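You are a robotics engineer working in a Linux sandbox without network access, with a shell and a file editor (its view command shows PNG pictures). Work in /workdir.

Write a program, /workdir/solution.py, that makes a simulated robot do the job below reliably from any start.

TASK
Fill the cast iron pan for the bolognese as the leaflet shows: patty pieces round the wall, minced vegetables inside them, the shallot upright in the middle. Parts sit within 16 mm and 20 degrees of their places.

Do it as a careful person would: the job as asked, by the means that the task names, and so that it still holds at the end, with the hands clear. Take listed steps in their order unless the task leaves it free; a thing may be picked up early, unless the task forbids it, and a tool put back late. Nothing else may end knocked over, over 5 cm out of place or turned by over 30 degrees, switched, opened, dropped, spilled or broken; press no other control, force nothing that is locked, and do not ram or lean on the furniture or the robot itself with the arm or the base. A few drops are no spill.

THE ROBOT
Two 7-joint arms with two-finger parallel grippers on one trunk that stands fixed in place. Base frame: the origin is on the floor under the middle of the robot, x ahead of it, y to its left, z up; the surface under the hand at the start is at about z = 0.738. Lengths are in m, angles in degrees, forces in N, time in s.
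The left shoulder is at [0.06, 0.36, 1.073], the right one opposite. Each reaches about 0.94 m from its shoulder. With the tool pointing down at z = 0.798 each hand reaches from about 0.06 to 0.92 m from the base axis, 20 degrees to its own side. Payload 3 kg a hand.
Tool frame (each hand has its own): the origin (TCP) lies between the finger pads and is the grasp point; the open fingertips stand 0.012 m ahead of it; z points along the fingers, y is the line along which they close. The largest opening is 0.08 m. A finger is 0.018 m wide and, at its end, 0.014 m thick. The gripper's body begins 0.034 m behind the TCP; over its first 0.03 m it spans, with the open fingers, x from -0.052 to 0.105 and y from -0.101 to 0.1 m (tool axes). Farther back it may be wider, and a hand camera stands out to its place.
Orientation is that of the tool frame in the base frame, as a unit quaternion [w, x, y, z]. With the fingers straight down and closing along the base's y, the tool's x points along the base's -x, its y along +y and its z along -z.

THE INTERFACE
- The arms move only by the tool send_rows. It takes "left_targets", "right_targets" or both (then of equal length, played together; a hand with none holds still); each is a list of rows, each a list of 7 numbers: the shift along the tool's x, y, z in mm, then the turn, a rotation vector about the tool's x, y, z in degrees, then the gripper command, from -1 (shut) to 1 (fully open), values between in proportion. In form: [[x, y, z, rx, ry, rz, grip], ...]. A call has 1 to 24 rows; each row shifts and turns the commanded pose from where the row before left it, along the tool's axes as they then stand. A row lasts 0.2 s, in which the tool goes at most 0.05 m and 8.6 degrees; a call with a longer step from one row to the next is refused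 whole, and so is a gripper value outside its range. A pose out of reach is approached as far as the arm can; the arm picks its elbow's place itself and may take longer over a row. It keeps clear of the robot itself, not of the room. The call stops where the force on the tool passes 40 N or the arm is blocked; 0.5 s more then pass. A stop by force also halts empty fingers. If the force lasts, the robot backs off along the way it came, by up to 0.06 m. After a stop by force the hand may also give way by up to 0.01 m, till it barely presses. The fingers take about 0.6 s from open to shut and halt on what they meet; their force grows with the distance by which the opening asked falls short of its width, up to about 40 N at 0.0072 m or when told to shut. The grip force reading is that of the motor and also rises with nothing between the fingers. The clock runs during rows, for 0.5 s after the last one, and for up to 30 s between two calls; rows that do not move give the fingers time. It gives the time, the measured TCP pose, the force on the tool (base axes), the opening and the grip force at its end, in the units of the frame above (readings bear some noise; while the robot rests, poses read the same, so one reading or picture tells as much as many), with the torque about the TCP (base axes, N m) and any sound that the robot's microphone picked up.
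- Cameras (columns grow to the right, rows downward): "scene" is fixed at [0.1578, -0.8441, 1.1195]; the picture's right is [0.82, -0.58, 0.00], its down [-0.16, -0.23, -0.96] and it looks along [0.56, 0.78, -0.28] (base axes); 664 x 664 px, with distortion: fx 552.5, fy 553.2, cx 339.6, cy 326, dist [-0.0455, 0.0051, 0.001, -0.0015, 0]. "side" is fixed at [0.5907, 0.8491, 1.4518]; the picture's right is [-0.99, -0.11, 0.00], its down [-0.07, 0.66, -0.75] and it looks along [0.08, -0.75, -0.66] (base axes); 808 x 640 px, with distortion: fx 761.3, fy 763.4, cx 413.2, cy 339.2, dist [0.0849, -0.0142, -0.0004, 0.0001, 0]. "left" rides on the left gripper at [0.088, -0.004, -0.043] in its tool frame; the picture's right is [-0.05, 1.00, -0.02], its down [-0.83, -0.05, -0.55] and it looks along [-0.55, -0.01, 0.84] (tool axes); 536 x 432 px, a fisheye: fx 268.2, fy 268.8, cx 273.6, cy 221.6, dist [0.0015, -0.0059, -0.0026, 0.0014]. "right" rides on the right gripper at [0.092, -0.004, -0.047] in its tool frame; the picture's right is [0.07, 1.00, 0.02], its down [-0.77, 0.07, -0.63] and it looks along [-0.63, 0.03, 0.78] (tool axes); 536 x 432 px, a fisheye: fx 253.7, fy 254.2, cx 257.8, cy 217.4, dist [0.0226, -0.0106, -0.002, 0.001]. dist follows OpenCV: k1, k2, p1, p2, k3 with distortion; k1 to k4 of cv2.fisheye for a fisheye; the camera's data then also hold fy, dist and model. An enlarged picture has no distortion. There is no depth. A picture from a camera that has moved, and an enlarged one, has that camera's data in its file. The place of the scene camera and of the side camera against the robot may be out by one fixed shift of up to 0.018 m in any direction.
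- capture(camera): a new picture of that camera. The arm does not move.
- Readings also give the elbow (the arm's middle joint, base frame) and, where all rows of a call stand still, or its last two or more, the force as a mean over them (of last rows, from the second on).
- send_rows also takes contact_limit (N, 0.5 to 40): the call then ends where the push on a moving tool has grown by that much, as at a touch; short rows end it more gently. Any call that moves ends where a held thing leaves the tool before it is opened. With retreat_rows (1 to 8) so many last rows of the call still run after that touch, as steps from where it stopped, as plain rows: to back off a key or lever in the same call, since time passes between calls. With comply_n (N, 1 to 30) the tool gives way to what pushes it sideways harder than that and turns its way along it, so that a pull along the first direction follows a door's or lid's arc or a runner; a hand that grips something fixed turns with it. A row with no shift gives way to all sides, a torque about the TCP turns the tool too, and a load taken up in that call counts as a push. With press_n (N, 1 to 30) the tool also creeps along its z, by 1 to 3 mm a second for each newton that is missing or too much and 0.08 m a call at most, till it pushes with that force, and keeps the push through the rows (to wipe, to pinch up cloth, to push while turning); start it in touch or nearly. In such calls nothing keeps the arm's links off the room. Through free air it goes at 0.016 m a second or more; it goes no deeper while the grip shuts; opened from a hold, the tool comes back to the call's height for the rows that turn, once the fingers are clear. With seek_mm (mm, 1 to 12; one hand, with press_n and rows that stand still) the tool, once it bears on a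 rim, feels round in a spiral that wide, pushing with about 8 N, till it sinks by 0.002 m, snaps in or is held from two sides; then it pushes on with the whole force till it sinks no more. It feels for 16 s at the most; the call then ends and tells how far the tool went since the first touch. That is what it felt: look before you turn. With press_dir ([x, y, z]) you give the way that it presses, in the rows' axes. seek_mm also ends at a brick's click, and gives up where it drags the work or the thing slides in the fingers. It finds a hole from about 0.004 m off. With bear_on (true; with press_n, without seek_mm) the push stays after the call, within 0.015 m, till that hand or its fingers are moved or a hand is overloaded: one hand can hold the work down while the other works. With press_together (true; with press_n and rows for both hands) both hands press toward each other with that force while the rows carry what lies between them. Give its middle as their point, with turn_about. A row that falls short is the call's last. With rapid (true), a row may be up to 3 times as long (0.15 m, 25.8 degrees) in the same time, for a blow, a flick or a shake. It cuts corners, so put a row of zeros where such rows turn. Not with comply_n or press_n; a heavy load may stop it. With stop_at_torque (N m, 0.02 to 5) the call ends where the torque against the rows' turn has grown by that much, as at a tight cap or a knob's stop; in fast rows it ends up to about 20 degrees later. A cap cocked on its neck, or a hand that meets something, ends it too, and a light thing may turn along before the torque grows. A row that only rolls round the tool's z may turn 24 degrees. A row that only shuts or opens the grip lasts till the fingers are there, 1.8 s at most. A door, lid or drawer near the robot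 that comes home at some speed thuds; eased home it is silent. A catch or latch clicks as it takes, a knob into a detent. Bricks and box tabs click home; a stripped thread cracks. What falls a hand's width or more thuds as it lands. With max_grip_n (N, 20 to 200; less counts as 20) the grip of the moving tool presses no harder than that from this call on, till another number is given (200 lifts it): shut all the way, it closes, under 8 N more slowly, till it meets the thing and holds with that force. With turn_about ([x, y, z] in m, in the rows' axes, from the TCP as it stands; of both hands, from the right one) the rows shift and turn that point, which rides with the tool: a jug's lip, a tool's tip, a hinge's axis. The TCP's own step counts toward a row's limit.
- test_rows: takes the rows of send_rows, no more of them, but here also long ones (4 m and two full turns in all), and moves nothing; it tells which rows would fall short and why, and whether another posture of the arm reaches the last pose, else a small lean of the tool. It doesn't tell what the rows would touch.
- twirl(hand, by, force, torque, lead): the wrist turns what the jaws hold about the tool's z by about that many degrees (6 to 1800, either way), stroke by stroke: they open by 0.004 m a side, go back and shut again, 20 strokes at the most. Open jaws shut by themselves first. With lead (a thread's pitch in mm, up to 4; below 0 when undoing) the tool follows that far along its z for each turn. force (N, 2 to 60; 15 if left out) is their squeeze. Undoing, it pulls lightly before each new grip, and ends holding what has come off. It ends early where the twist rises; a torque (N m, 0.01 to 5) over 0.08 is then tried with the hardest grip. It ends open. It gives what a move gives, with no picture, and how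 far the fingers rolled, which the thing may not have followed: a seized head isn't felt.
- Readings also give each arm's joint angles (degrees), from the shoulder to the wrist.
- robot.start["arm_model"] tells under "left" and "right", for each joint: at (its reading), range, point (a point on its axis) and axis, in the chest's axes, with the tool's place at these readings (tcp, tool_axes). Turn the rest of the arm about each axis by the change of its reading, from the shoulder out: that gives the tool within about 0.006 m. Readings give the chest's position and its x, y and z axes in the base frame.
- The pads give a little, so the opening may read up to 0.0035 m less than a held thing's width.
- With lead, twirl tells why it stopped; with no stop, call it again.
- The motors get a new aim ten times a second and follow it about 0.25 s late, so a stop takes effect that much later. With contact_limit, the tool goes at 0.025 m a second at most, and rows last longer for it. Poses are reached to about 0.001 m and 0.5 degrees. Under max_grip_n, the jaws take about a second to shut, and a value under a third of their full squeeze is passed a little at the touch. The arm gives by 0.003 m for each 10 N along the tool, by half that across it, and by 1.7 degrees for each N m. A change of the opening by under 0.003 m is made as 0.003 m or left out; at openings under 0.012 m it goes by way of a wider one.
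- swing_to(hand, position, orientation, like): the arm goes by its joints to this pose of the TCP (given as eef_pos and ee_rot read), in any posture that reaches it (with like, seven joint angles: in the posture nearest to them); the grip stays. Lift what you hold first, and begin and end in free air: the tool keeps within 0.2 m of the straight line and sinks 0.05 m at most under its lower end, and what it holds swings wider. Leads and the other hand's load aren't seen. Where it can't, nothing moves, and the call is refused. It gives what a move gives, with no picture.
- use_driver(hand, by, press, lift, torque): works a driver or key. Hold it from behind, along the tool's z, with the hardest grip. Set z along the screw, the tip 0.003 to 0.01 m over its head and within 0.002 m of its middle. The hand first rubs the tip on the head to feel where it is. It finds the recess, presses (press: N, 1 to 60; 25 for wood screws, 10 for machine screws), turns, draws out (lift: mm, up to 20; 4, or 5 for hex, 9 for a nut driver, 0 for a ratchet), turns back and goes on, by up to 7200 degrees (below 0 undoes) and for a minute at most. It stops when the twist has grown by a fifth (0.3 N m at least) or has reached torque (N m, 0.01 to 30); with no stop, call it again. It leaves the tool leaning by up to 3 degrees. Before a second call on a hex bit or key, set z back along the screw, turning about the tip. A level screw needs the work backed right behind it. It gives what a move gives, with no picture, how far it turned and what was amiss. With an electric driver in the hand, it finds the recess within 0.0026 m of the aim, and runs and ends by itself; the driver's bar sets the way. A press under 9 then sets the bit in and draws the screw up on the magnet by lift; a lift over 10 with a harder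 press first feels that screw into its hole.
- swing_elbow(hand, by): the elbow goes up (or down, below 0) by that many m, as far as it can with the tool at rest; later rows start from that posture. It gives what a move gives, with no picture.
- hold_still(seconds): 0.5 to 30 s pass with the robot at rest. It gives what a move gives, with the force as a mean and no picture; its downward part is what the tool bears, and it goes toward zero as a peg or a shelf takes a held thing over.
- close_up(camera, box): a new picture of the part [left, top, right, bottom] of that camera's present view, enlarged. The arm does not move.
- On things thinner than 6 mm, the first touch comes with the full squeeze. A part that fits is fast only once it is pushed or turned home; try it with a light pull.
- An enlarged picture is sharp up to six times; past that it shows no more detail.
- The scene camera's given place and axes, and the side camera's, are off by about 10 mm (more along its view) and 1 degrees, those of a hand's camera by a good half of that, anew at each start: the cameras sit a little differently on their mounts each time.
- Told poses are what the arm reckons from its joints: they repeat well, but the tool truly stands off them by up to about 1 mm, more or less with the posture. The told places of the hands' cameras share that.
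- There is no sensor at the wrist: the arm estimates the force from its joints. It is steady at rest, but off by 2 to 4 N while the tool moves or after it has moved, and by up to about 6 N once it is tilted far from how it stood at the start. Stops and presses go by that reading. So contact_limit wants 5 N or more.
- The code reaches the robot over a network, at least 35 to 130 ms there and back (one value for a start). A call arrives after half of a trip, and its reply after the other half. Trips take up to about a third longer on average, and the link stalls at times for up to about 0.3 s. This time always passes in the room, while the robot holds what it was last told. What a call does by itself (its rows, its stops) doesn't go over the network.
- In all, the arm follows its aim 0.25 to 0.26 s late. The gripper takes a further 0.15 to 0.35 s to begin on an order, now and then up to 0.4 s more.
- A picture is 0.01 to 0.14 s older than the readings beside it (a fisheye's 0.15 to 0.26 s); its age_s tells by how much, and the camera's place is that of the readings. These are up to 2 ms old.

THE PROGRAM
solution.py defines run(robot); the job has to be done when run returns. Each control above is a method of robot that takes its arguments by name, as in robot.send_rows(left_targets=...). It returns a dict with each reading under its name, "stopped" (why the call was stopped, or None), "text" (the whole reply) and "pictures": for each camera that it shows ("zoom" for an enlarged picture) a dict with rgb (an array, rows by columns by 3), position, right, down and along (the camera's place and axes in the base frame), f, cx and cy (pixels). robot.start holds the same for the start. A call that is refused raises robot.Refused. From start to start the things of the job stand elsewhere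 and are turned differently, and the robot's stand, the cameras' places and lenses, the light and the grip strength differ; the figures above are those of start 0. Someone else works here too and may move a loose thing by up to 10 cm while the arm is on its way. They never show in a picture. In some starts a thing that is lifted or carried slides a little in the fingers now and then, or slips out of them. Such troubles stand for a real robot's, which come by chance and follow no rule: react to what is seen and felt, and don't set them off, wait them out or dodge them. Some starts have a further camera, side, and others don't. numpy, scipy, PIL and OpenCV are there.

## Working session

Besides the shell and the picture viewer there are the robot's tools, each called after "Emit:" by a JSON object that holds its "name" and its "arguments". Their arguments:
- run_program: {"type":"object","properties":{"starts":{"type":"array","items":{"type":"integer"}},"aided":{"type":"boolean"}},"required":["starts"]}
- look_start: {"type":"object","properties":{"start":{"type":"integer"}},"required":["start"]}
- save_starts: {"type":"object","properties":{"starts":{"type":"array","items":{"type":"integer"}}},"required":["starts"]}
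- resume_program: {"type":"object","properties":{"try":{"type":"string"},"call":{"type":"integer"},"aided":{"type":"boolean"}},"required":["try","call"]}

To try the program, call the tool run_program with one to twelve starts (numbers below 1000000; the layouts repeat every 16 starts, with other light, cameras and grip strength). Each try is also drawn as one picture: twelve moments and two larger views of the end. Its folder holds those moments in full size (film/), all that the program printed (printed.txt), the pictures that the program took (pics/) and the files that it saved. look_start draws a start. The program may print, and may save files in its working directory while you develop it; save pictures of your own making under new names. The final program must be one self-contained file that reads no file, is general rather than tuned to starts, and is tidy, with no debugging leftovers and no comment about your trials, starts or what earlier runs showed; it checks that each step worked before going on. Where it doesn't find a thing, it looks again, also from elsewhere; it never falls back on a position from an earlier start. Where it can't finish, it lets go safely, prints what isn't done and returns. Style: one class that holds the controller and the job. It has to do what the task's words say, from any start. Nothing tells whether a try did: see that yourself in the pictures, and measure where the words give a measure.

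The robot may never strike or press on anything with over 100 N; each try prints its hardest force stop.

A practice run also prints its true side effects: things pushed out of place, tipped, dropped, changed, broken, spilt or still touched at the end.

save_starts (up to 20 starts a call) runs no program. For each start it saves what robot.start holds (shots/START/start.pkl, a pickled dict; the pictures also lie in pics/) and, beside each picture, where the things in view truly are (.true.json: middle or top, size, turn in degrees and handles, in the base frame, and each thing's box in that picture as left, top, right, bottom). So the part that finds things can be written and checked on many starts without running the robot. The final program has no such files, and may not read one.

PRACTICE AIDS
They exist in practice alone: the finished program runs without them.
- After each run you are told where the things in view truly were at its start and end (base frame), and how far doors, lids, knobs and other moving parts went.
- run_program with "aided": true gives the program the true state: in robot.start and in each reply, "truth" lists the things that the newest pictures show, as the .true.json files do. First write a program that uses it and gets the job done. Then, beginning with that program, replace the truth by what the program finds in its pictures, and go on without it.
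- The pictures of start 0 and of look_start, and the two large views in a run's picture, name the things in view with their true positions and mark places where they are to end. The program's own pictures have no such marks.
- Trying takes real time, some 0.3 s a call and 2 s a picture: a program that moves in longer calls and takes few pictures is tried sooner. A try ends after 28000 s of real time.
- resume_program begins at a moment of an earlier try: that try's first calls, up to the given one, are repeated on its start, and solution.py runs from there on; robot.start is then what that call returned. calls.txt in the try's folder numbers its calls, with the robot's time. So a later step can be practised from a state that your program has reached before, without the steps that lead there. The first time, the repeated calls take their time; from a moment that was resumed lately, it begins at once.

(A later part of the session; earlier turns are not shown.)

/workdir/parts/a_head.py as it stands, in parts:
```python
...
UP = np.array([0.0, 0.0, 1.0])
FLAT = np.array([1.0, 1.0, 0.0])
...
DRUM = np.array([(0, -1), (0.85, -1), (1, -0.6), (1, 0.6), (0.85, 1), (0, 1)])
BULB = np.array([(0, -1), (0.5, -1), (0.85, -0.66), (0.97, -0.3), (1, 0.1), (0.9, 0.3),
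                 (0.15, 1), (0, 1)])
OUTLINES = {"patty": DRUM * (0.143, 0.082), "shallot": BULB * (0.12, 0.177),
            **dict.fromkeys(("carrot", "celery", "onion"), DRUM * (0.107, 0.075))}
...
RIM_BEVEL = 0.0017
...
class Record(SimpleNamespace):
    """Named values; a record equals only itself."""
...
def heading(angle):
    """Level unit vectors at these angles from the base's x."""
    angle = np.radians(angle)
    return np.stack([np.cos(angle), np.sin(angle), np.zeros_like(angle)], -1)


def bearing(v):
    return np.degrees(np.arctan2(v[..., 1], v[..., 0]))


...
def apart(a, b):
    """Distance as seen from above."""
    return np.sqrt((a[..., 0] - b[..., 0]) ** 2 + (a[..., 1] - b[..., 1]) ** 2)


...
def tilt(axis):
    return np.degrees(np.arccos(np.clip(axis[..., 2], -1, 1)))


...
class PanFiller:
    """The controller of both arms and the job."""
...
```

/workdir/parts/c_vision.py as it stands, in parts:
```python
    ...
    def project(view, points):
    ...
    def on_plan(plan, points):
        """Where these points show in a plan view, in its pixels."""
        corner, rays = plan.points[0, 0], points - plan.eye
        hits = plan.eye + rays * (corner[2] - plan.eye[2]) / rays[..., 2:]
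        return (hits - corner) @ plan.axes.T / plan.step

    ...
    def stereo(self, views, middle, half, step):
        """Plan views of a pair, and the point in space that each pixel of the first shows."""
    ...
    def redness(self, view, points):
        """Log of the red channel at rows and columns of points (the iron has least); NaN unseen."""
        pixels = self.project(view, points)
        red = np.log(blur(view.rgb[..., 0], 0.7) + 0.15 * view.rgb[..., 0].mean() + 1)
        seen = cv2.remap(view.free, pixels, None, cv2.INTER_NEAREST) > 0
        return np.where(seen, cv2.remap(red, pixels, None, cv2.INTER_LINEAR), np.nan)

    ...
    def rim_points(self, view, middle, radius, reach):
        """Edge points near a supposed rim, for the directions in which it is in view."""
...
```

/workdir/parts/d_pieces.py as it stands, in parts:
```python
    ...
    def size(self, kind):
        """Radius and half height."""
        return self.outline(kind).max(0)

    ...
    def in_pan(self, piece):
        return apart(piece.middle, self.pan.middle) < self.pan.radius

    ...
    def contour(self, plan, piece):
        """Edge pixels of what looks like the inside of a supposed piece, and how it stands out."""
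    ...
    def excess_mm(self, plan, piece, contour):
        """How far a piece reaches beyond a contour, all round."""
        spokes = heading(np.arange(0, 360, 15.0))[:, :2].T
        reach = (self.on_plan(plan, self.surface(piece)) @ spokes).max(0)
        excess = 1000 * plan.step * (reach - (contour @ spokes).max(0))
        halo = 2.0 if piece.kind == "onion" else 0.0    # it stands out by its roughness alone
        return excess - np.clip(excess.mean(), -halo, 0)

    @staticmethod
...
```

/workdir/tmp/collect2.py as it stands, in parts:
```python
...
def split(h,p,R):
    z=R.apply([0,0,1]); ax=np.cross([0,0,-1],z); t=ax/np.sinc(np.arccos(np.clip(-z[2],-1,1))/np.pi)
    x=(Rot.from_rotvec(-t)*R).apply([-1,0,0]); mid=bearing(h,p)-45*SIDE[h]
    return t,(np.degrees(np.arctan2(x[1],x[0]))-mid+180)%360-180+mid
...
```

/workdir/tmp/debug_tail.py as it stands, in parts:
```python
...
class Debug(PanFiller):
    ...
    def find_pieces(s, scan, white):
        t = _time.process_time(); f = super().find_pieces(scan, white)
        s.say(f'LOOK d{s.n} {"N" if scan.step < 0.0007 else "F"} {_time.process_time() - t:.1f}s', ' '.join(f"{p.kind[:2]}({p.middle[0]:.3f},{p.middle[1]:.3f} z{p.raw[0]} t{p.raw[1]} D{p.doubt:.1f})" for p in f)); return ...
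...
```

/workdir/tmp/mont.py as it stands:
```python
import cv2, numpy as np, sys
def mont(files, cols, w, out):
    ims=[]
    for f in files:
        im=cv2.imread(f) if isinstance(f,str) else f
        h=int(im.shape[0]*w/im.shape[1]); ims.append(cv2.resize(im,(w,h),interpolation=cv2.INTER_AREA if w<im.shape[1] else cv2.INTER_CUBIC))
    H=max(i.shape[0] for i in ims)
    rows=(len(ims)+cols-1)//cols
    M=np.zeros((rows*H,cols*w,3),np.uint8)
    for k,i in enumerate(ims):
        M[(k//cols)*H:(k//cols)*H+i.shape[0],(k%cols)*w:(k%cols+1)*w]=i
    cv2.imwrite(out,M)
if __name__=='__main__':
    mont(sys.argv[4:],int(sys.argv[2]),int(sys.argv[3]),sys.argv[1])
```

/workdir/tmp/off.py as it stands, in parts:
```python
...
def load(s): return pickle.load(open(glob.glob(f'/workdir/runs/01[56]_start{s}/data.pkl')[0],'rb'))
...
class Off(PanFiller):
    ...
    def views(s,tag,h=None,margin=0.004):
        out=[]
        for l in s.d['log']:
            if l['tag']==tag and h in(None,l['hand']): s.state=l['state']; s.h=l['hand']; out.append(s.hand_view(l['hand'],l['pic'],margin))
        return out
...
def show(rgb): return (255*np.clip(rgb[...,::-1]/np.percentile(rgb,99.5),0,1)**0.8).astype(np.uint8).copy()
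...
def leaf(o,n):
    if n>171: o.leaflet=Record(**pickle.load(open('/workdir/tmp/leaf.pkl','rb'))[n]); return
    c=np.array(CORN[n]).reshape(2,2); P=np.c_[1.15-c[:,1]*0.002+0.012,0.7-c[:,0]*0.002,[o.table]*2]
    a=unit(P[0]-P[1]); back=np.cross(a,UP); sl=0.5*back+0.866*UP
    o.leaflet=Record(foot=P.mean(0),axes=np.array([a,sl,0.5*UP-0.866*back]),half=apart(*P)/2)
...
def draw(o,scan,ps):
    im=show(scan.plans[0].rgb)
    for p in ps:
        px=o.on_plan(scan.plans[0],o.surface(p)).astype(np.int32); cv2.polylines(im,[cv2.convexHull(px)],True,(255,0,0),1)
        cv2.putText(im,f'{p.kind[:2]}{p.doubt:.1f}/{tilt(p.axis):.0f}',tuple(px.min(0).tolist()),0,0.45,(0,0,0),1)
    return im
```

```bash
cd /workdir; cut -c1-230 runs/017_start192/printed.txt | head -60; grep -n "STOP\|Trying\|Searching" runs/017_start192/printed.txt | cut -c1-90,170-260 | head -40
```

```text
[71] STOP right stopped in row 20 (right hand): the force on the tool changed by as much as was asked; the commanded pose now lies on the row's line, as far along as the tool got [0.7037, 0.001, 0.7558] [0.9, -0.3, -0.9]
[71] CREEP [-0.3  1.  60.5] [-0.4  0.7 27.8] 0.1 [0.9, -0.3, -0.9]
[82] PAN [0.704 0.    0.   ] 0.1489 -89.0 table 0.7383 leaf [ 0.904 -0.04   0.738] 0.212 59.9 {'right': array([ 0.003,  0.004, -0.002, -0.005, -0.004,  0.008]), 'left': array([ 0.002,  0.003,  0.007, -0.   , -0.001, -0.01 ])}
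[90] LOOK d2 F 1.2s ca(0.683,-0.233 z10.6 t6 D1.0) pa(0.550,-0.252 z9.3 t4 D1.3) pa(0.677,-0.288 z9.5 t5 D1.5) on(0.608,-0.418 z10.2 t8 D1.7)
[99] LOOK d3 F 6.1s on(0.607,-0.418 z9.2 t4 D1.4) pa(0.550,-0.251 z9.9 t2 D1.5)
[112] LOOK d4 F 4.6s on(0.608,-0.419 z10.9 t2 D1.2) pa(0.785,-0.475 z-0.3 t6 D1.4) pa(0.682,-0.412 z10.6 t3 D1.4) on(0.741,-0.362 z10.1 t7 D1.7) pa(0.824,-0.355 z9.2 t5 D1.9)
[124] LOOK d5 F 4.2s pa(0.824,-0.356 z10.1 t3 D1.1) ca(0.683,-0.233 z8.5 t12 D1.1) on(0.741,-0.363 z10.5 t2 D1.5) pa(0.675,-0.287 z9.9 t9 D1.6)
[139] LOOK d6 F 3.1s sh(0.844,0.224 z4.9 t7 D1.0) pa(0.621,0.265 z8.1 t2 D1.4) pa(0.638,0.332 z7.6 t6 D1.5) pa(0.733,0.292 z6.2 t11 D1.5) pa(0.631,0.415 z2.5 t20 D1.8)
[149] LOOK d7 F 3.8s pa(0.638,0.331 z8.2 t4 D1.2) pa(0.631,0.413 z2.7 t21 D1.3) pa(0.736,0.449 z7.9 t7 D1.7)
[160] LOOK d8 F 0.7s ce(0.914,0.314 z6.7 t9 D1.2)
[167] LOOK d9 F 1.2s sh(0.844,0.223 z4.5 t7 D0.9) ce(0.837,0.166 z1.8 t12 D1.7) ce(0.913,0.314 z6.6 t5 D2.0) ca(0.922,0.415 z3.2 t13 D2.1)
[177] LOOK d10 N 1.9s pa(0.639,0.331 z8.8 t2 D1.2)
[177] TAKE left patty [0.639 0.331 0.761] t0 -> [0.764 0.086 0.756] cost 6.7 lean 6/6 rise 9.5/14.5
[185] CREEP [ 1.2  0.1 34. ] [-0.3  0.1  0.2] 0.4 [0.1, -0.3, 1.3]
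[193] PINCH 40.5 49.9:0.0 47.1:0.1 44.0:0.1 41.6:1.4 41.6:1.5m True
[203] CREEP [ 0.3 -0.6 28. ] [-0.6 -0.1  0.4] 0.3 [0.9, 0.5, 0.2]
[208] CARRY 41.6:1.4 41.6:1.4
[215] LOOK d13 F 3.0s pa(0.760,0.088 z0.7 t2 D2.2)
[228] LOOK d14 N 1.6s pa(0.631,0.413 z3.6 t20 D1.2)
[228] TAKE left patty [0.631 0.413 0.754] t20 -> [0.641 0.084 0.756] cost 7.5 lean 4/24 rise 11.7/13.5
Trying again: the patty is no longer where it was seen
[244] LOOK d16 N 0.2s pa(0.737,0.450 z8.5 t4 D1.2)
[244] TAKE left patty [0.737 0.45  0.761] t0 -> [0.641 0.084 0.756] cost 6.1 lean 0/0 rise 9.5/14.5
[250] CREEP [-0.1 -0.7 34.4] [0.3 0.1 0.6] 0.4 [-0.3, -0.2, 1.7]
[259] PINCH 40.5 49.5:0.1 46.6:0.0 43.6:0.0 41.1:2.0 41.1:1.7m True
[269] CREEP [-0.6  0.3 27.4] [0.3 0.3 1.1] 0.4 [-0.7, -0.8, 1.7]
[274] CARRY 41.1:1.4 41.1:1.7
[282] LOOK d19 F 5.3s pa(0.760,0.088 z2.1 t5 D1.9) pa(0.638,0.085 z2.5 t6 D2.4)
[300] LOOK d20 N 0.3s on(0.740,-0.364 z9.5 t1 D0.8) pa(0.823,-0.357 z9.9 t2 D1.0)
[300] TAKE right patty [ 0.823 -0.357  0.761] t0 -> [ 0.706 -0.105  0.756] cost 5.5 lean 30/30 rise 9.5/10.5
[307] CREEP [-0.6  0.3 34.4] [ 0.3 -0.  -0. ] 0.2 [2.6, 2.2, -1.4]
[322] PINCH 40.5 49.9:0.1 47.1:0.1 44.0:0.1 41.4:1.0 41.4:0.9m 40.9:1.7 40.9:1.6m True
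[336] CREEP [-0.2  0.1 28.3] [-0.9 -0.5  0.4] 0.2 [2.1, 2.3, -1.0]
[340] CARRY 40.9:2.0 40.9:1.9
[348] LOOK d23 F 8.3s ca(0.684,-0.233 z10.1 t13 D1.9) pa(0.640,0.084 z6.2 t2 D2.0) pa(0.761,0.084 z7.1 t5 D2.0) pa(0.706,-0.104 z6.1 t7 D2.2)
[364] LOOK d24 N 2.3s ca(0.684,-0.232 z8.5 t3 D0.7) pa(0.675,-0.287 z9.1 t3 D1.2)
[364] TAKE right patty [ 0.675 -0.287  0.761] t0 -> [ 0.805 -0.03   0.756] cost 5.5 lean 36/36 rise 9.5/10.5
[372] CREEP [ 0.3 -0.6 33.9] [-0.1  0.3  0.5] 0.2 [1.1, 3.3, -0.5]
[387] PINCH 40.5 49.9:0.1 47.1:0.1 44.0:0.0 41.1:1.0 41.1:0.6m 40.7:1.7 40.7:1.3m True
[406] CREEP [-0.   0.7 28. ] [ 0.3 -0.7 -0. ] 0.3 [0.9, 1.2, -1.3]
[410] CARRY 40.7:0.8 40.7:1.3m 40.7:1.1 40.7:1.1m
[417] LOOK d27 F 9.6s pa(0.759,0.088 z4.0 t3 D2.0) pa(0.706,-0.108 z4.2 t6 D2.2) pa(0.641,0.086 z3.4 t3 D2.2) pa(0.804,-0.031 z4.0 t2 D2.5)
[435] LOOK d28 N 1.3s pa(0.784,-0.474 z-1.3 t5 D1.4)
[435] TAKE right patty [ 0.784 -0.474  0.751] t0 -> [ 0.605 -0.034  0.756] cost 4.9 lean 30/30 rise 9.5/10.5
Trying again: the patty is no longer where it was seen
[452] LOOK d30 N 0.9s pa(0.784,-0.474 z-1.0 t4 D1.4)
[452] TAKE right patty [ 0.784 -0.474  0.751] t0 -> [ 0.605 -0.034  0.756] cost 5.5 lean 30/30 rise 9.5/10.5
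[460] CREEP [ 0.5 -0.2 34.1] [ 0.1  0.4 -0. ] 0.4 [1.5, 1.7, -1.3]
[468] PINCH 40.5 49.7:0.1 46.6:0.1 43.8:0.0 41.4:1.5 41.4:1.5m True
[480] CREEP [ 0.4 -0.7 27.8] [-0.1  0.5 -0. ] 0.2 [1.2, 0.2, 0.8]
[484] CARRY 41.4:1.6 41.4:2.1
[491] LOOK d33 F 10.3s pa(0.638,0.085 z4.8 t5 D2.1) pa(0.806,-0.031 z4.9 t7 D2.1) pa(0.710,-0.106 z5.0 t4 D2.1) pa(0.604,-0.034 z4.3 t6 D2.3) pa(0.759,0.088 z5.3 t5 D2.5)
[514] LOOK d34 N 0.5s pa(0.592,0.494 z-1.4 t4 D1.3)
[514] TAKE left patty [0.592 0.494 0.751] t0 -> [0.803 0.034 0.756] cost 6.8 lean 18/18 rise 12.5/13.5
[523] CREEP [-0.8 -0.3 34.7] [ 0.8 -0.5 -0.4] 0.4 [-0.2, -0.5, -1.1]
[538] PINCH 40.5 49.9:0.0 47.1:0.2 44.0:0.1 41.1:0.2 41.1:0.6m 40.7:1.3 40.7:1.3m True
[554] CREEP [ 0.1 -0.4 28. ] [-0.1  0.9 -0.2] 0.2 [-0.2, -2.0, 0.2]
[558] CARRY 40.7:1.8 40.7:1.1 40.7:1.2m
[564] LOOK d37 F 15.1s ce(0.838,0.168 z1.1 t34 D1.7) pa(0.806,0.032 z2.3 t4 D2.1) pa(0.605,-0.038 z3.2 t3 D2.3) pa(0.637,0.086 z2.6 t5 D2.4) pa(0.758,0.085 z2.7 t4 D2.5) pa(0.703,-0.104 z3.5 t4 D2.5) pa(0.804,-0.030 z3.0 t4 D2.6)
[589] LOOK d38 N 0.3s pa(0.622,0.265 z8.9 t3 D1.2)
1:[71] STOP right stopped in row 20 (right hand): the force on the tool changed by as muchhe tool got [0.7037, 0.001, 0.7558] [0.9, -0.3, -0.9]
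21:Trying again: the patty is no longer where it was seen
45:Trying again: the patty is no longer where it was seen
70:[663] STOP left stopped in row 1 (left hand): the held thing left the tool; the command
99:[932] STOP right stopped in row 1 (right hand): the held thing left the tool; the comma
107:[1022] STOP left stopped in row 1 (left hand): the held thing left the tool; the comma
111:Trying again: the pan is no longer where it was seen
124:[1188] STOP right stopped in row 4 (right hand): the force on the tool passed its limi measured one [0.7195, -0.6879, 0.9561] [0.8, 0.6, -2.8]
126:[1191] STOP right stopped in row 3 (right hand): the force on the tool passed its limi measured one [0.7216, -0.6868, 0.9506] [0.7, 1.1, -2.9]
127:Searching on: the right hand did not get there: stopped in row 3 (right hand): the for the commanded pose is now the measured one
128:[1192] STOP right stopped in row 3 (right hand): the force on the tool passed its limi measured one [0.6943, -0.6695, 0.9482] [3.4, -0.2, -2.1]
129:Searching on: the right hand was stopped on its way back
130:[1193] STOP right stopped in row 2 (right hand): the force on the tool passed its limi measured one [0.6825, -0.6612, 0.9485] [1.0, -0.3, -5.0]
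131:Searching on: the right hand was stopped on its way back
136:Trying again: no piece can be brought to an open place
139:[1287] STOP right stopped in row 3 (right hand): the force on the tool passed its limi measured one [0.7647, -0.5305, 0.9602] [0.4, 0.9, -1.4]
149:[1393] STOP right stopped in row 3 (right hand): the force on the tool passed its limi measured one [0.681, -0.677, 0.9572] [-0.2, 0.9, -2.4]
151:[1398] STOP right stopped in row 5 (right hand): the force on the tool passed its limi measured one [0.6928, -0.6702, 0.9406] [0.3, 2.4, -1.0]
152:Searching on: the right hand did not get there: stopped in row 5 (right hand): the for the commanded pose is now the measured one
180:[1742] STOP left stopped in row 1 (left hand): the held thing left the tool; the comma
184:Trying again: the pan is no longer where it was seen
197:[1885] STOP right stopped in row 2 (right hand): the force on the tool passed its limie measured one [0.67, -0.6449, 0.9685] [-6.3, 5.5, 2.5]
199:[1890] STOP right stopped in row 3 (right hand): the force on the tool passed its limi measured one [0.6722, -0.6455, 0.9643] [2.1, 1.4, -1.2]
200:Searching on: the right hand did not get there: stopped in row 3 (right hand): the for the commanded pose is now the measured one
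214:Trying again: no piece can be brought to an open place
215:Trying again: no piece can be brought to an open place
216:Trying again: no piece can be brought to an open place
217:Trying again: no piece can be brought to an open place
218:Trying again: no piece can be brought to an open place
219:Trying again: no piece can be brought to an open place
220:Trying again: no piece can be brought to an open place
221:Trying again: no piece can be brought to an open place
222:Trying again: no piece can be brought to an open place
223:Trying again: no piece can be brought to an open place
```

View /workdir/runs/017_start192/film.png

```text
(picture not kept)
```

```bash
cd /workdir/tmp; cat > t16.py <<'E'
from off import *
ims=[]
for n in (160,161,164,166,170,172):
    o=Off(n); row=[]
    for vs in (o.views('cal','right')[:1],o.views('lookout'),o.views('pan')[:1]):
        v=vs[0]; az,el=np.meshgrid(np.arange(10,-110,-0.25),np.arange(10,-50,-0.25))
        d=heading(az)*np.cos(np.radians(el))[...,None]+UP*np.sin(np.radians(el))[...,None]
        im=show(np.sqrt(cv2.remap(v.rgb,o.project(v,v.eye+d),None,cv2.INTER_LINEAR)))
        for a in range(0,-110,-10): cv2.putText(im,f"|{-a}",(int((10-a)*4)-2,12),0,0.35,(0,255,255))
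        cv2.putText(im,f"{n} {v.eye[:2].round(3)} pan {o.pan.middle[:2]} {o.pan.angle}",(5,235),0,0.45,(0,255,0)); row.append(im)
    ims.append(np.hstack(row))
cv2.imwrite('m.png',np.vstack(ims))
E
python3 t16.py
```

```text
(no output)
```

View /workdir/tmp/m.png

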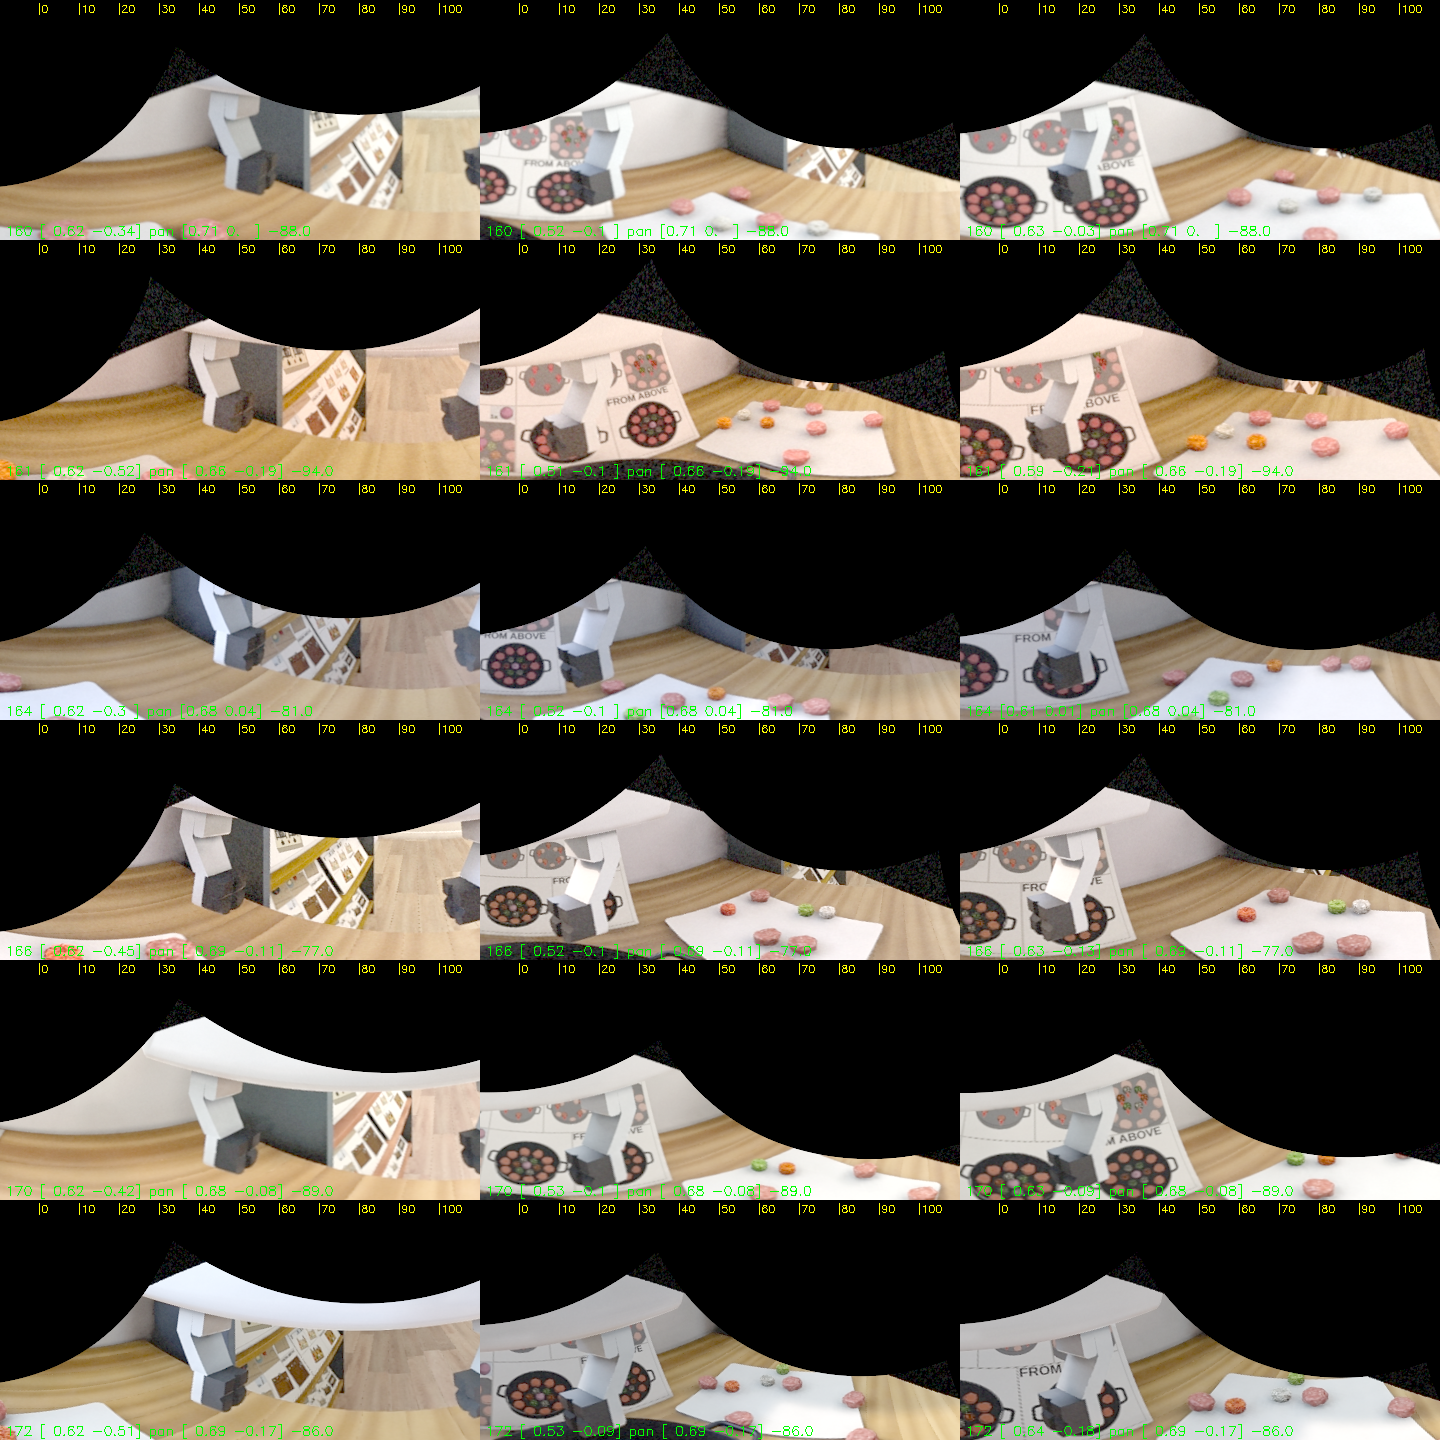

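```bash
cd /workdir; cat >> parts/c_vision.py <<'E'
    def fit_table_end(self, views, pan_middle):
        """The table's right edge, behind which a rack stands: a point and the outward normal."""
        angles, distances = np.meshgrid(np.arange(-110, -70, 1.0), np.arange(0.52, 0.8, 0.003))
        outward = heading(angles.ravel())
        points = pan_middle * FLAT + self.table * UP + outward * distances.reshape(-1, 1)
        along = np.cross(UP, outward)[:, None] * np.linspace(-0.25, 0.3, 60)[:, None]
        change = 0
        for view in views:
            inner, outer = (self.redness(view, (points + side * outward)[:, None] + along)
                            for side in (-0.006, 0.006))
            change = np.fmax(change, abs(inner - outer))
        best = np.minimum(change, 0.3).mean(1).argmax()
        return Record(point=points[best], outward=outward[best])

E
cd tmp; cat > t17.py <<'E'
from off import *
ims=[]
for n in range(160,176):
    o=Off(n); leaf(o,n); vs=o.views('cal','right',0.012); e=o.fit_table_end(vs[:3],o.pan.middle)
    print(n,apart(e.point,o.pan.middle).round(3),bearing(e.outward).round(),(bearing(o.leaflet.axes[0])-180).round(),end=' | ')
    X,Y=np.meshgrid(1.15-np.arange(300)*0.003,o.pan.middle[1]-0.3-np.arange(170)*0.003,indexing='ij'); P=np.dstack([X,Y,0*X+o.table]); out=0*P
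    for v in vs[2::-1]:
        px=o.project(v,P); s=cv2.remap(v.free,px,None,cv2.INTER_NEAREST)>0; out[s]=cv2.remap(v.rgb,px,None,cv2.INTER_LINEAR)[s]
    im=show(out)
    for t in np.linspace(-0.25,0.3,20):
        p=e.point+t*np.cross(UP,e.outward); cv2.circle(im,(int((o.pan.middle[1]-0.3-p[1])/0.003),int((1.15-p[0])/0.003)),1,(0,0,255))
    ims.append(im)
mont(ims,8,170,'m.png')
E
python3 t17.py
cat >> off.py <<'E'
def rec(x):
    if isinstance(x,dict): return Record(**{k:(v.astype(np.float32) if k=='rgb' else v) for k,v in x.items()})
    return [rec(a) for a in x] if isinstance(x,list) else x
class Rep(PanFiller):
    def __init__(s,f):
        d=s.d=pickle.load(open(f,'rb')); s.state=d['state']; s.table=d['table']; s.white=d['white']; s.setbacks=0; s.chance=np.random.default_rng(0); s.board=None; s.fresh=[]
        for k in('pan','leaflet','pieces','views','view','piece','table_end'): setattr(s,k,rec(d.get(k)))
        if not s.table_end and s.pan: s.table_end=Record(point=s.pan.middle+(0,-0.62,0),outward=heading(-90.))
        s.hand=d['hand']
    def scan(s): return s.stereo(s.views,s.d['middle'],s.d['half'],s.d['step'])
    def settle(s,p):
        p.raw=(round(1000*(p.middle[2]-s.table-s.size(p.kind)[1]),1),round(float(tilt(p.axis)))); PanFiller.settle(s,p)
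def rep(run,n): return Rep(glob.glob(f'/workdir/runs/*{run}/d{n:03d}_*.pkl')[-1])
def brief(f): return ' '.join(f"{p.kind[:2]}({p.middle[0]:.3f},{p.middle[1]:.3f} z{p.raw[0]} t{p.raw[1]} D{p.doubt:.1f})" for p in f)
E
cat > t18.py <<'E'
from off import *
ims=[]
for a in sys.argv[1:]:
    run,n=a.split(':'); o=rep(run,int(n)); sc=o.scan(); t=time.time(); ps=o.find_pieces(sc,o.white[o.hand]); print(a,f'{time.time()-t:.1f}s',len(ps),brief(ps) if len(ps)<5 else '')
    im=draw(o,sc,ps)
    for p in ps:
        c,_=o.contour(sc.plans[0],p)
        if c is not None: cv2.polylines(im,[c.astype(np.int32)],True,(0,255,0),1)
        px=o.on_plan(sc.plans[0],p.middle).astype(int); cv2.putText(im,f'{p.kind[:2]}{p.doubt:.1f}/{p.raw[1]}',(px[0]-30,px[1]),0,0.4,(0,255,255),1)
    ims.append(im)
mont(ims,min(3,len(ims)),500,'a.png')
E
python3 t18.py start197:88 start199:83 start197:82
```

```text
160 0.619 -99.0 -99.0 | 161 0.616 -90.0 -90.0 | 162 0.604 -90.0 -90.0 | 163 0.733 -102.0 -85.0 | 164 0.604 -91.0 -89.0 | 165 0.607 -79.0 -82.0 | 166 0.61 -94.0 -91.0 | 167 0.601 -95.0 -92.0 | 168 0.625 -99.0 -97.0 | 169 0.673 -100.0 -88.0 | 170 0.607 -99.0 -97.0 | 171 0.64 -100.0 -83.0 | 172 0.613 -88.0 -87.0 | 173 0.607 -84.0 -85.0 | 174 0.661 -73.0 -85.0 | 175 0.631 -102.0 -86.0 | start197:88 19.1s 17 
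start199:83 24.3s 18 
start197:82 12.4s 7 
```

View /workdir/tmp/m.png

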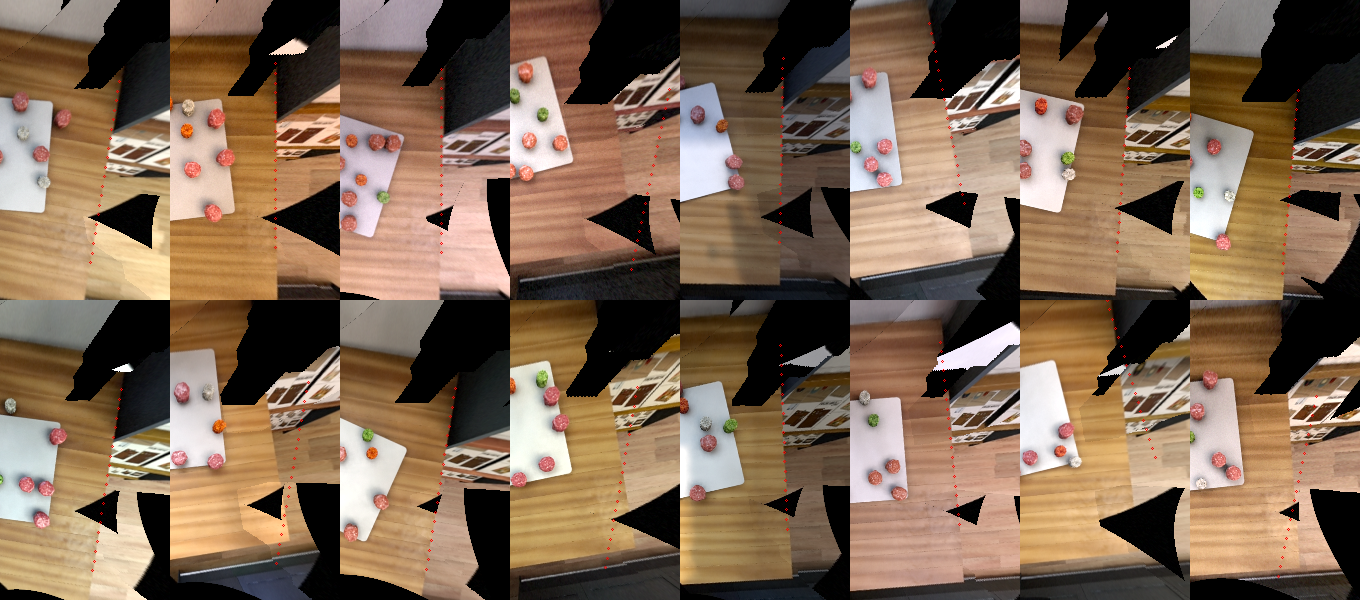

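View /workdir/tmp/a.png

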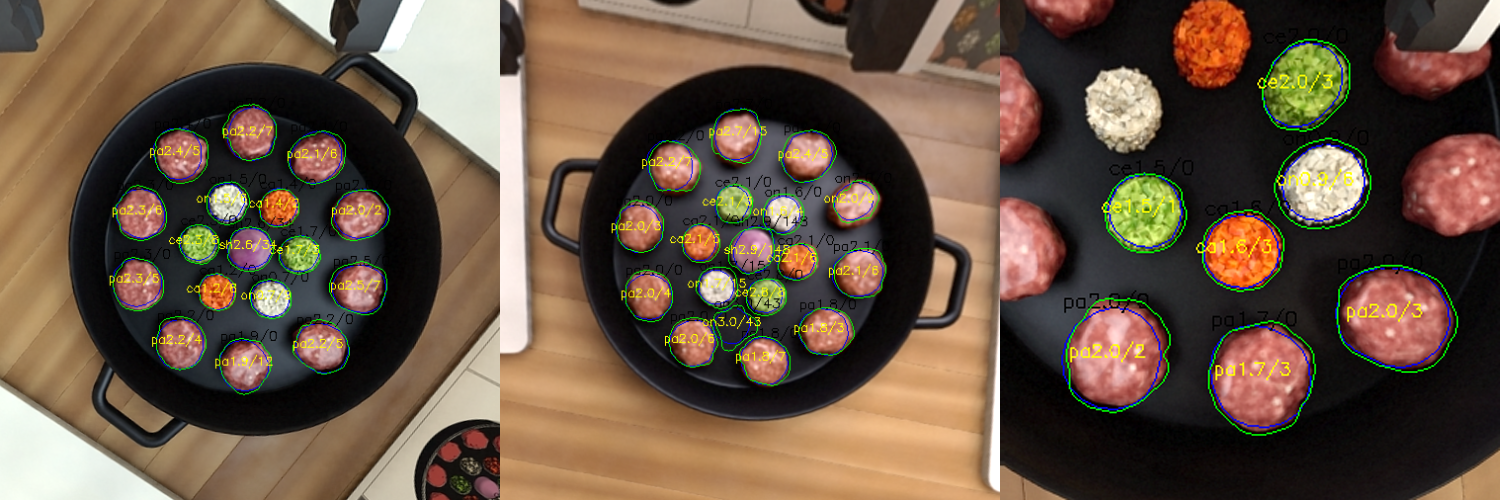

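```bash
cd /workdir; python3 - <<'E'
s=open('parts/c_vision.py').read()
s=s[:s.index("    def fit_table_end(")]
open('parts/c_vision.py','w').write(s)
s=open('parts/d_pieces.py').read()
s=s.replace('''        """How far a piece reaches beyond a contour, all round."""
''','''        """How far a piece reaches beyond a contour, all round.

        Contours come out too wide against the dark iron, and for the onion, which stands out
        by its roughness alone.
        """
''')
s=s.replace('''        halo = 2.0 if piece.kind == "onion" else 0.0    # it stands out by its roughness alone
        return excess - np.clip(excess.mean(), -halo, 0)
''','''        halo = (1, 2.5) if self.in_pan(piece) else (0, 2 * (piece.kind == "onion"))
        return excess + np.clip(-excess.mean(), *halo)
''')
open('parts/d_pieces.py','w').write(s)
s=open('parts/a_head.py').read()
s=s.replace("(0.85, -0.66), (0.97, -0.3), (1, 0.1), (0.9, 0.3),","(0.85, -0.7), (0.97, -0.36), (1, 0.06), (0.9, 0.27),").replace("(0.12, 0.177)","(0.122, 0.17)")
open('parts/a_head.py','w').write(s)
E
cd tmp; python3 t18.py start197:88 start199:83 start199:84; grep -h "PAN" ../runs/017*/printed.txt | cut -c1-100; grep -h -B2 -A1 "left the tool" ../runs/017*/printed.txt | cut -c1-150 | head -14; grep -h "Trying" ../runs/017_start19[79]/printed.txt | sort | uniq -c; grep -h PINCH ../runs/017*/printed.txt | awk '$3<36{printf "%s |",$3; for(i=7;i<=NF;i++) if($i~/m/) printf " %s",$i; print ""}' | tr '\n' ';'
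cat > t19.py <<'E'
from off import *
out=[]; ims=[]
for f in sorted(glob.glob('/workdir/runs/017*/d*_pan.pkl')):
    o=Rep(f); pan=o.pan; r=[]
    for d in(0*UP,*(0.04*heading(np.arange(0,360,90.)))):
        edge=o.rim_points(o.view,pan.middle+d,pan.radius,0.016); on=abs(apart(edge,pan.middle+d)+RIM_BEVEL-pan.radius)<0.005; r.append((len(edge),on.mean()))
        if not d.any() and on.mean()<0.62:
            im=show(o.view.rgb)
            for p,k in zip(o.project(o.view,edge).astype(int),on): cv2.circle(im,tuple(p.tolist()),2,(0,255,0) if k else (0,0,255),-1)
            ims.append(im)
    out.append(f"{r[0][0]}:{r[0][1]:.2f}/{max(a[1] for a in r[1:]):.2f}")
print(*out); mont(ims[:6],3,450,'m.png')
E
python3 t19.py
```

```text
start197:88 11.4s 17 
start199:83 19.1s 17 
start199:84 19.6s 17 
[82] PAN [0.704 0.    0.   ] 0.1489 -89.0 table 0.7383 leaf [ 0.904 -0.04   0.738] 0.212 59.9 {'righ
[1055] PAN [0.704 0.    0.   ] 0.1489 -89.0 table 0.7383 leaf [ 0.904 -0.04   0.738] 0.212 59.9 {'ri
[1769] PAN [0.704 0.001 0.   ] 0.1489 -89.0 table 0.7383 leaf [ 0.904 -0.04   0.738] 0.212 59.9 {'ri
[84] PAN [ 0.669 -0.015  0.   ] 0.1373 -83.0 table 0.7377 leaf [0.866 0.022 0.738] 0.196 59.6 {'righ
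[81] PAN [ 0.631 -0.036  0.   ] 0.1318 -92.5 table 0.7451 leaf [ 0.813 -0.04   0.745] 0.196 59.7 {'r
[644] TAKE left patty [0.731 0.291 0.761] t0 -> [0.604 0.031 0.756] cost 5.8 lean 0/0 rise 12.5/13.5
[652] CREEP [ 0.4  0.5 34.1] [ 0.2 -0.4  0.1] 0.1 [0.9, -0.8, 1.6]
[663] STOP left stopped in row 1 (left hand): the held thing left the tool; the commanded pose is now the measured one [0.7315, 0.2911, 0.7731] [1.0, 
[667] PINCH 40.5 49.9:0.0 47.1:0.0 44.0:0.1 41.1:0.2 41.1:0.3m 40.0:2.7 40.0:2.6m True
--
[920] TAKE right onion [ 0.739 -0.363  0.759] t0 -> [0.744 0.024 0.754] cost 2.3 lean 6/6 rise 6.0/7.0
[927] CREEP [ 0.5 -0.4 33. ] [-0.3 -0.   0.6] 0.1 [2.1, 1.9, -1.4]
[932] STOP right stopped in row 1 (right hand): the held thing left the tool; the commanded pose is now the measured one [0.7388, -0.3629, 0.7661] [2.
[935] PINCH 30.0 38.9:0.0 36.1:0.0 33.0:0.2 30.6:0.6 30.4:1.2m True
--
[1000] TAKE left onion [0.744 0.025 0.751] t31 -> [0.744 0.024 0.754] cost 7.3 lean 5/18 rise 11.8/13.5
[1017] CREEP [-0.8 -2.5 33.3] [-0.1  0.2 -0.1] 0.2 [-0.6, -1.3, 1.4]
[1022] STOP left stopped in row 1 (left hand): the held thing left the tool; the commanded pose is now the measured one [0.7467, 0.0221, 0.7627] [-0.6
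[1025] PINCH 30.0 38.9:0.1 36.1:0.1 33.0:0.0 30.6:1.4 30.6:1.4m True
     22 Trying again: no piece can be brought to an open place
      2 Trying again: the patty is no longer where it was seen
      1 Trying again: the shallot is no longer where it was seen
30.0 | 30.6:1.5m;30.0 | 30.4:1.2m;30.0 | 30.6:1.4m;30.0 | 30.4:1.5m;30.0 | 29.9:1.2m;30.0 | 30.8:2.0m;27.6 | 28.2:1.4m;27.6 | 28.4:1.4m;27.6 | 28.4:0.9m;27.6 | 28.2:1.1m;27.6 | 28.4:1.2m;27.6 | 28.2:1.2m;31.1 | 32.1:3.8m;35.7 | 36.5:1.2m 36.2:2.1m;35.7 | 36.5:1.8m;35.7 | 36.2:0.8m 35.8:1.2m;35.7 | 36.5:1.9m;35.7 | 36.2:0.8m 35.8:1.6m;35.7 | 36.2:0.8m 35.8:1.6m;35.7 | 36.2:1.8m;35.7 | 36.2:0.6m 35.8:1.2m;35.7 | 36.5:1.9m;35.7 | 36.2:0.7m 35.5:1.6m;26.4 | 26.2:1.2m;26.4 | 26.2:1.0m;26.4 | 26.9:0.9m;26.4 | 27.2:1.3m;26.4 | 27.2:0.9m;26.4 | 26.6:1.0m;29.8 | 30.1:0.2m 29.1:2.7m;75:0.60/0.39 80:0.64/0.32 62:0.97/0.29 71:0.93/0.47 65:0.94/nan 55:0.89/0.34 79:0.53/0.27 64:0.64/0.40 70:0.81/0.35 57:0.98/0.40 109:0.94/0.34 113:0.91/0.34 62:0.37/0.31 114:0.83/0.36 110:0.86/0.44 83:0.42/0.30 54:0.80/0.32 77:0.99/0.35 75:0.99/0.31 78:0.83/0.36 73:0.96/0.23 69:0.90/0.33 77:0.94/0.31 76:0.99/0.38 79:0.96/0.26 73:0.90/0.41 73:0.96/0.39 76:0.80/0.45 69:0.80/0.36 117:0.94/0.26 75:0.79/0.52 87:0.89/0.39 94:0.89/0.31 86:0.93/0.45 83:0.94/0.34 50:0.98/0.50 76:0.91/0.36 67:0.96/0.32 73:0.88/0.43 71:0.99/0.40 97:0.80/0.41 72:0.81/0.27 70:0.94/0.51 68:0.93/0.32 124:0.98/0.40 126:0.97/0.28 135:0.90/0.34 84:0.86/0.32 106:0.92/0.29 86:0.86/0.37 116:0.91/0.36/workdir/tmp/t19.py:6: RuntimeWarning: Mean of empty slice.
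  edge=o.rim_points(o.view,pan.middle+d,pan.radius,0.016); on=abs(apart(edge,pan.middle+d)+RIM_BEVEL-pan.radius)<0.005; r.append((len(edge),on.mean()))
numpy/_core/_methods.py:144: RuntimeWarning: invalid value encountered in scalar divide
  ret = ret.dtype.type(ret / rcount)
```

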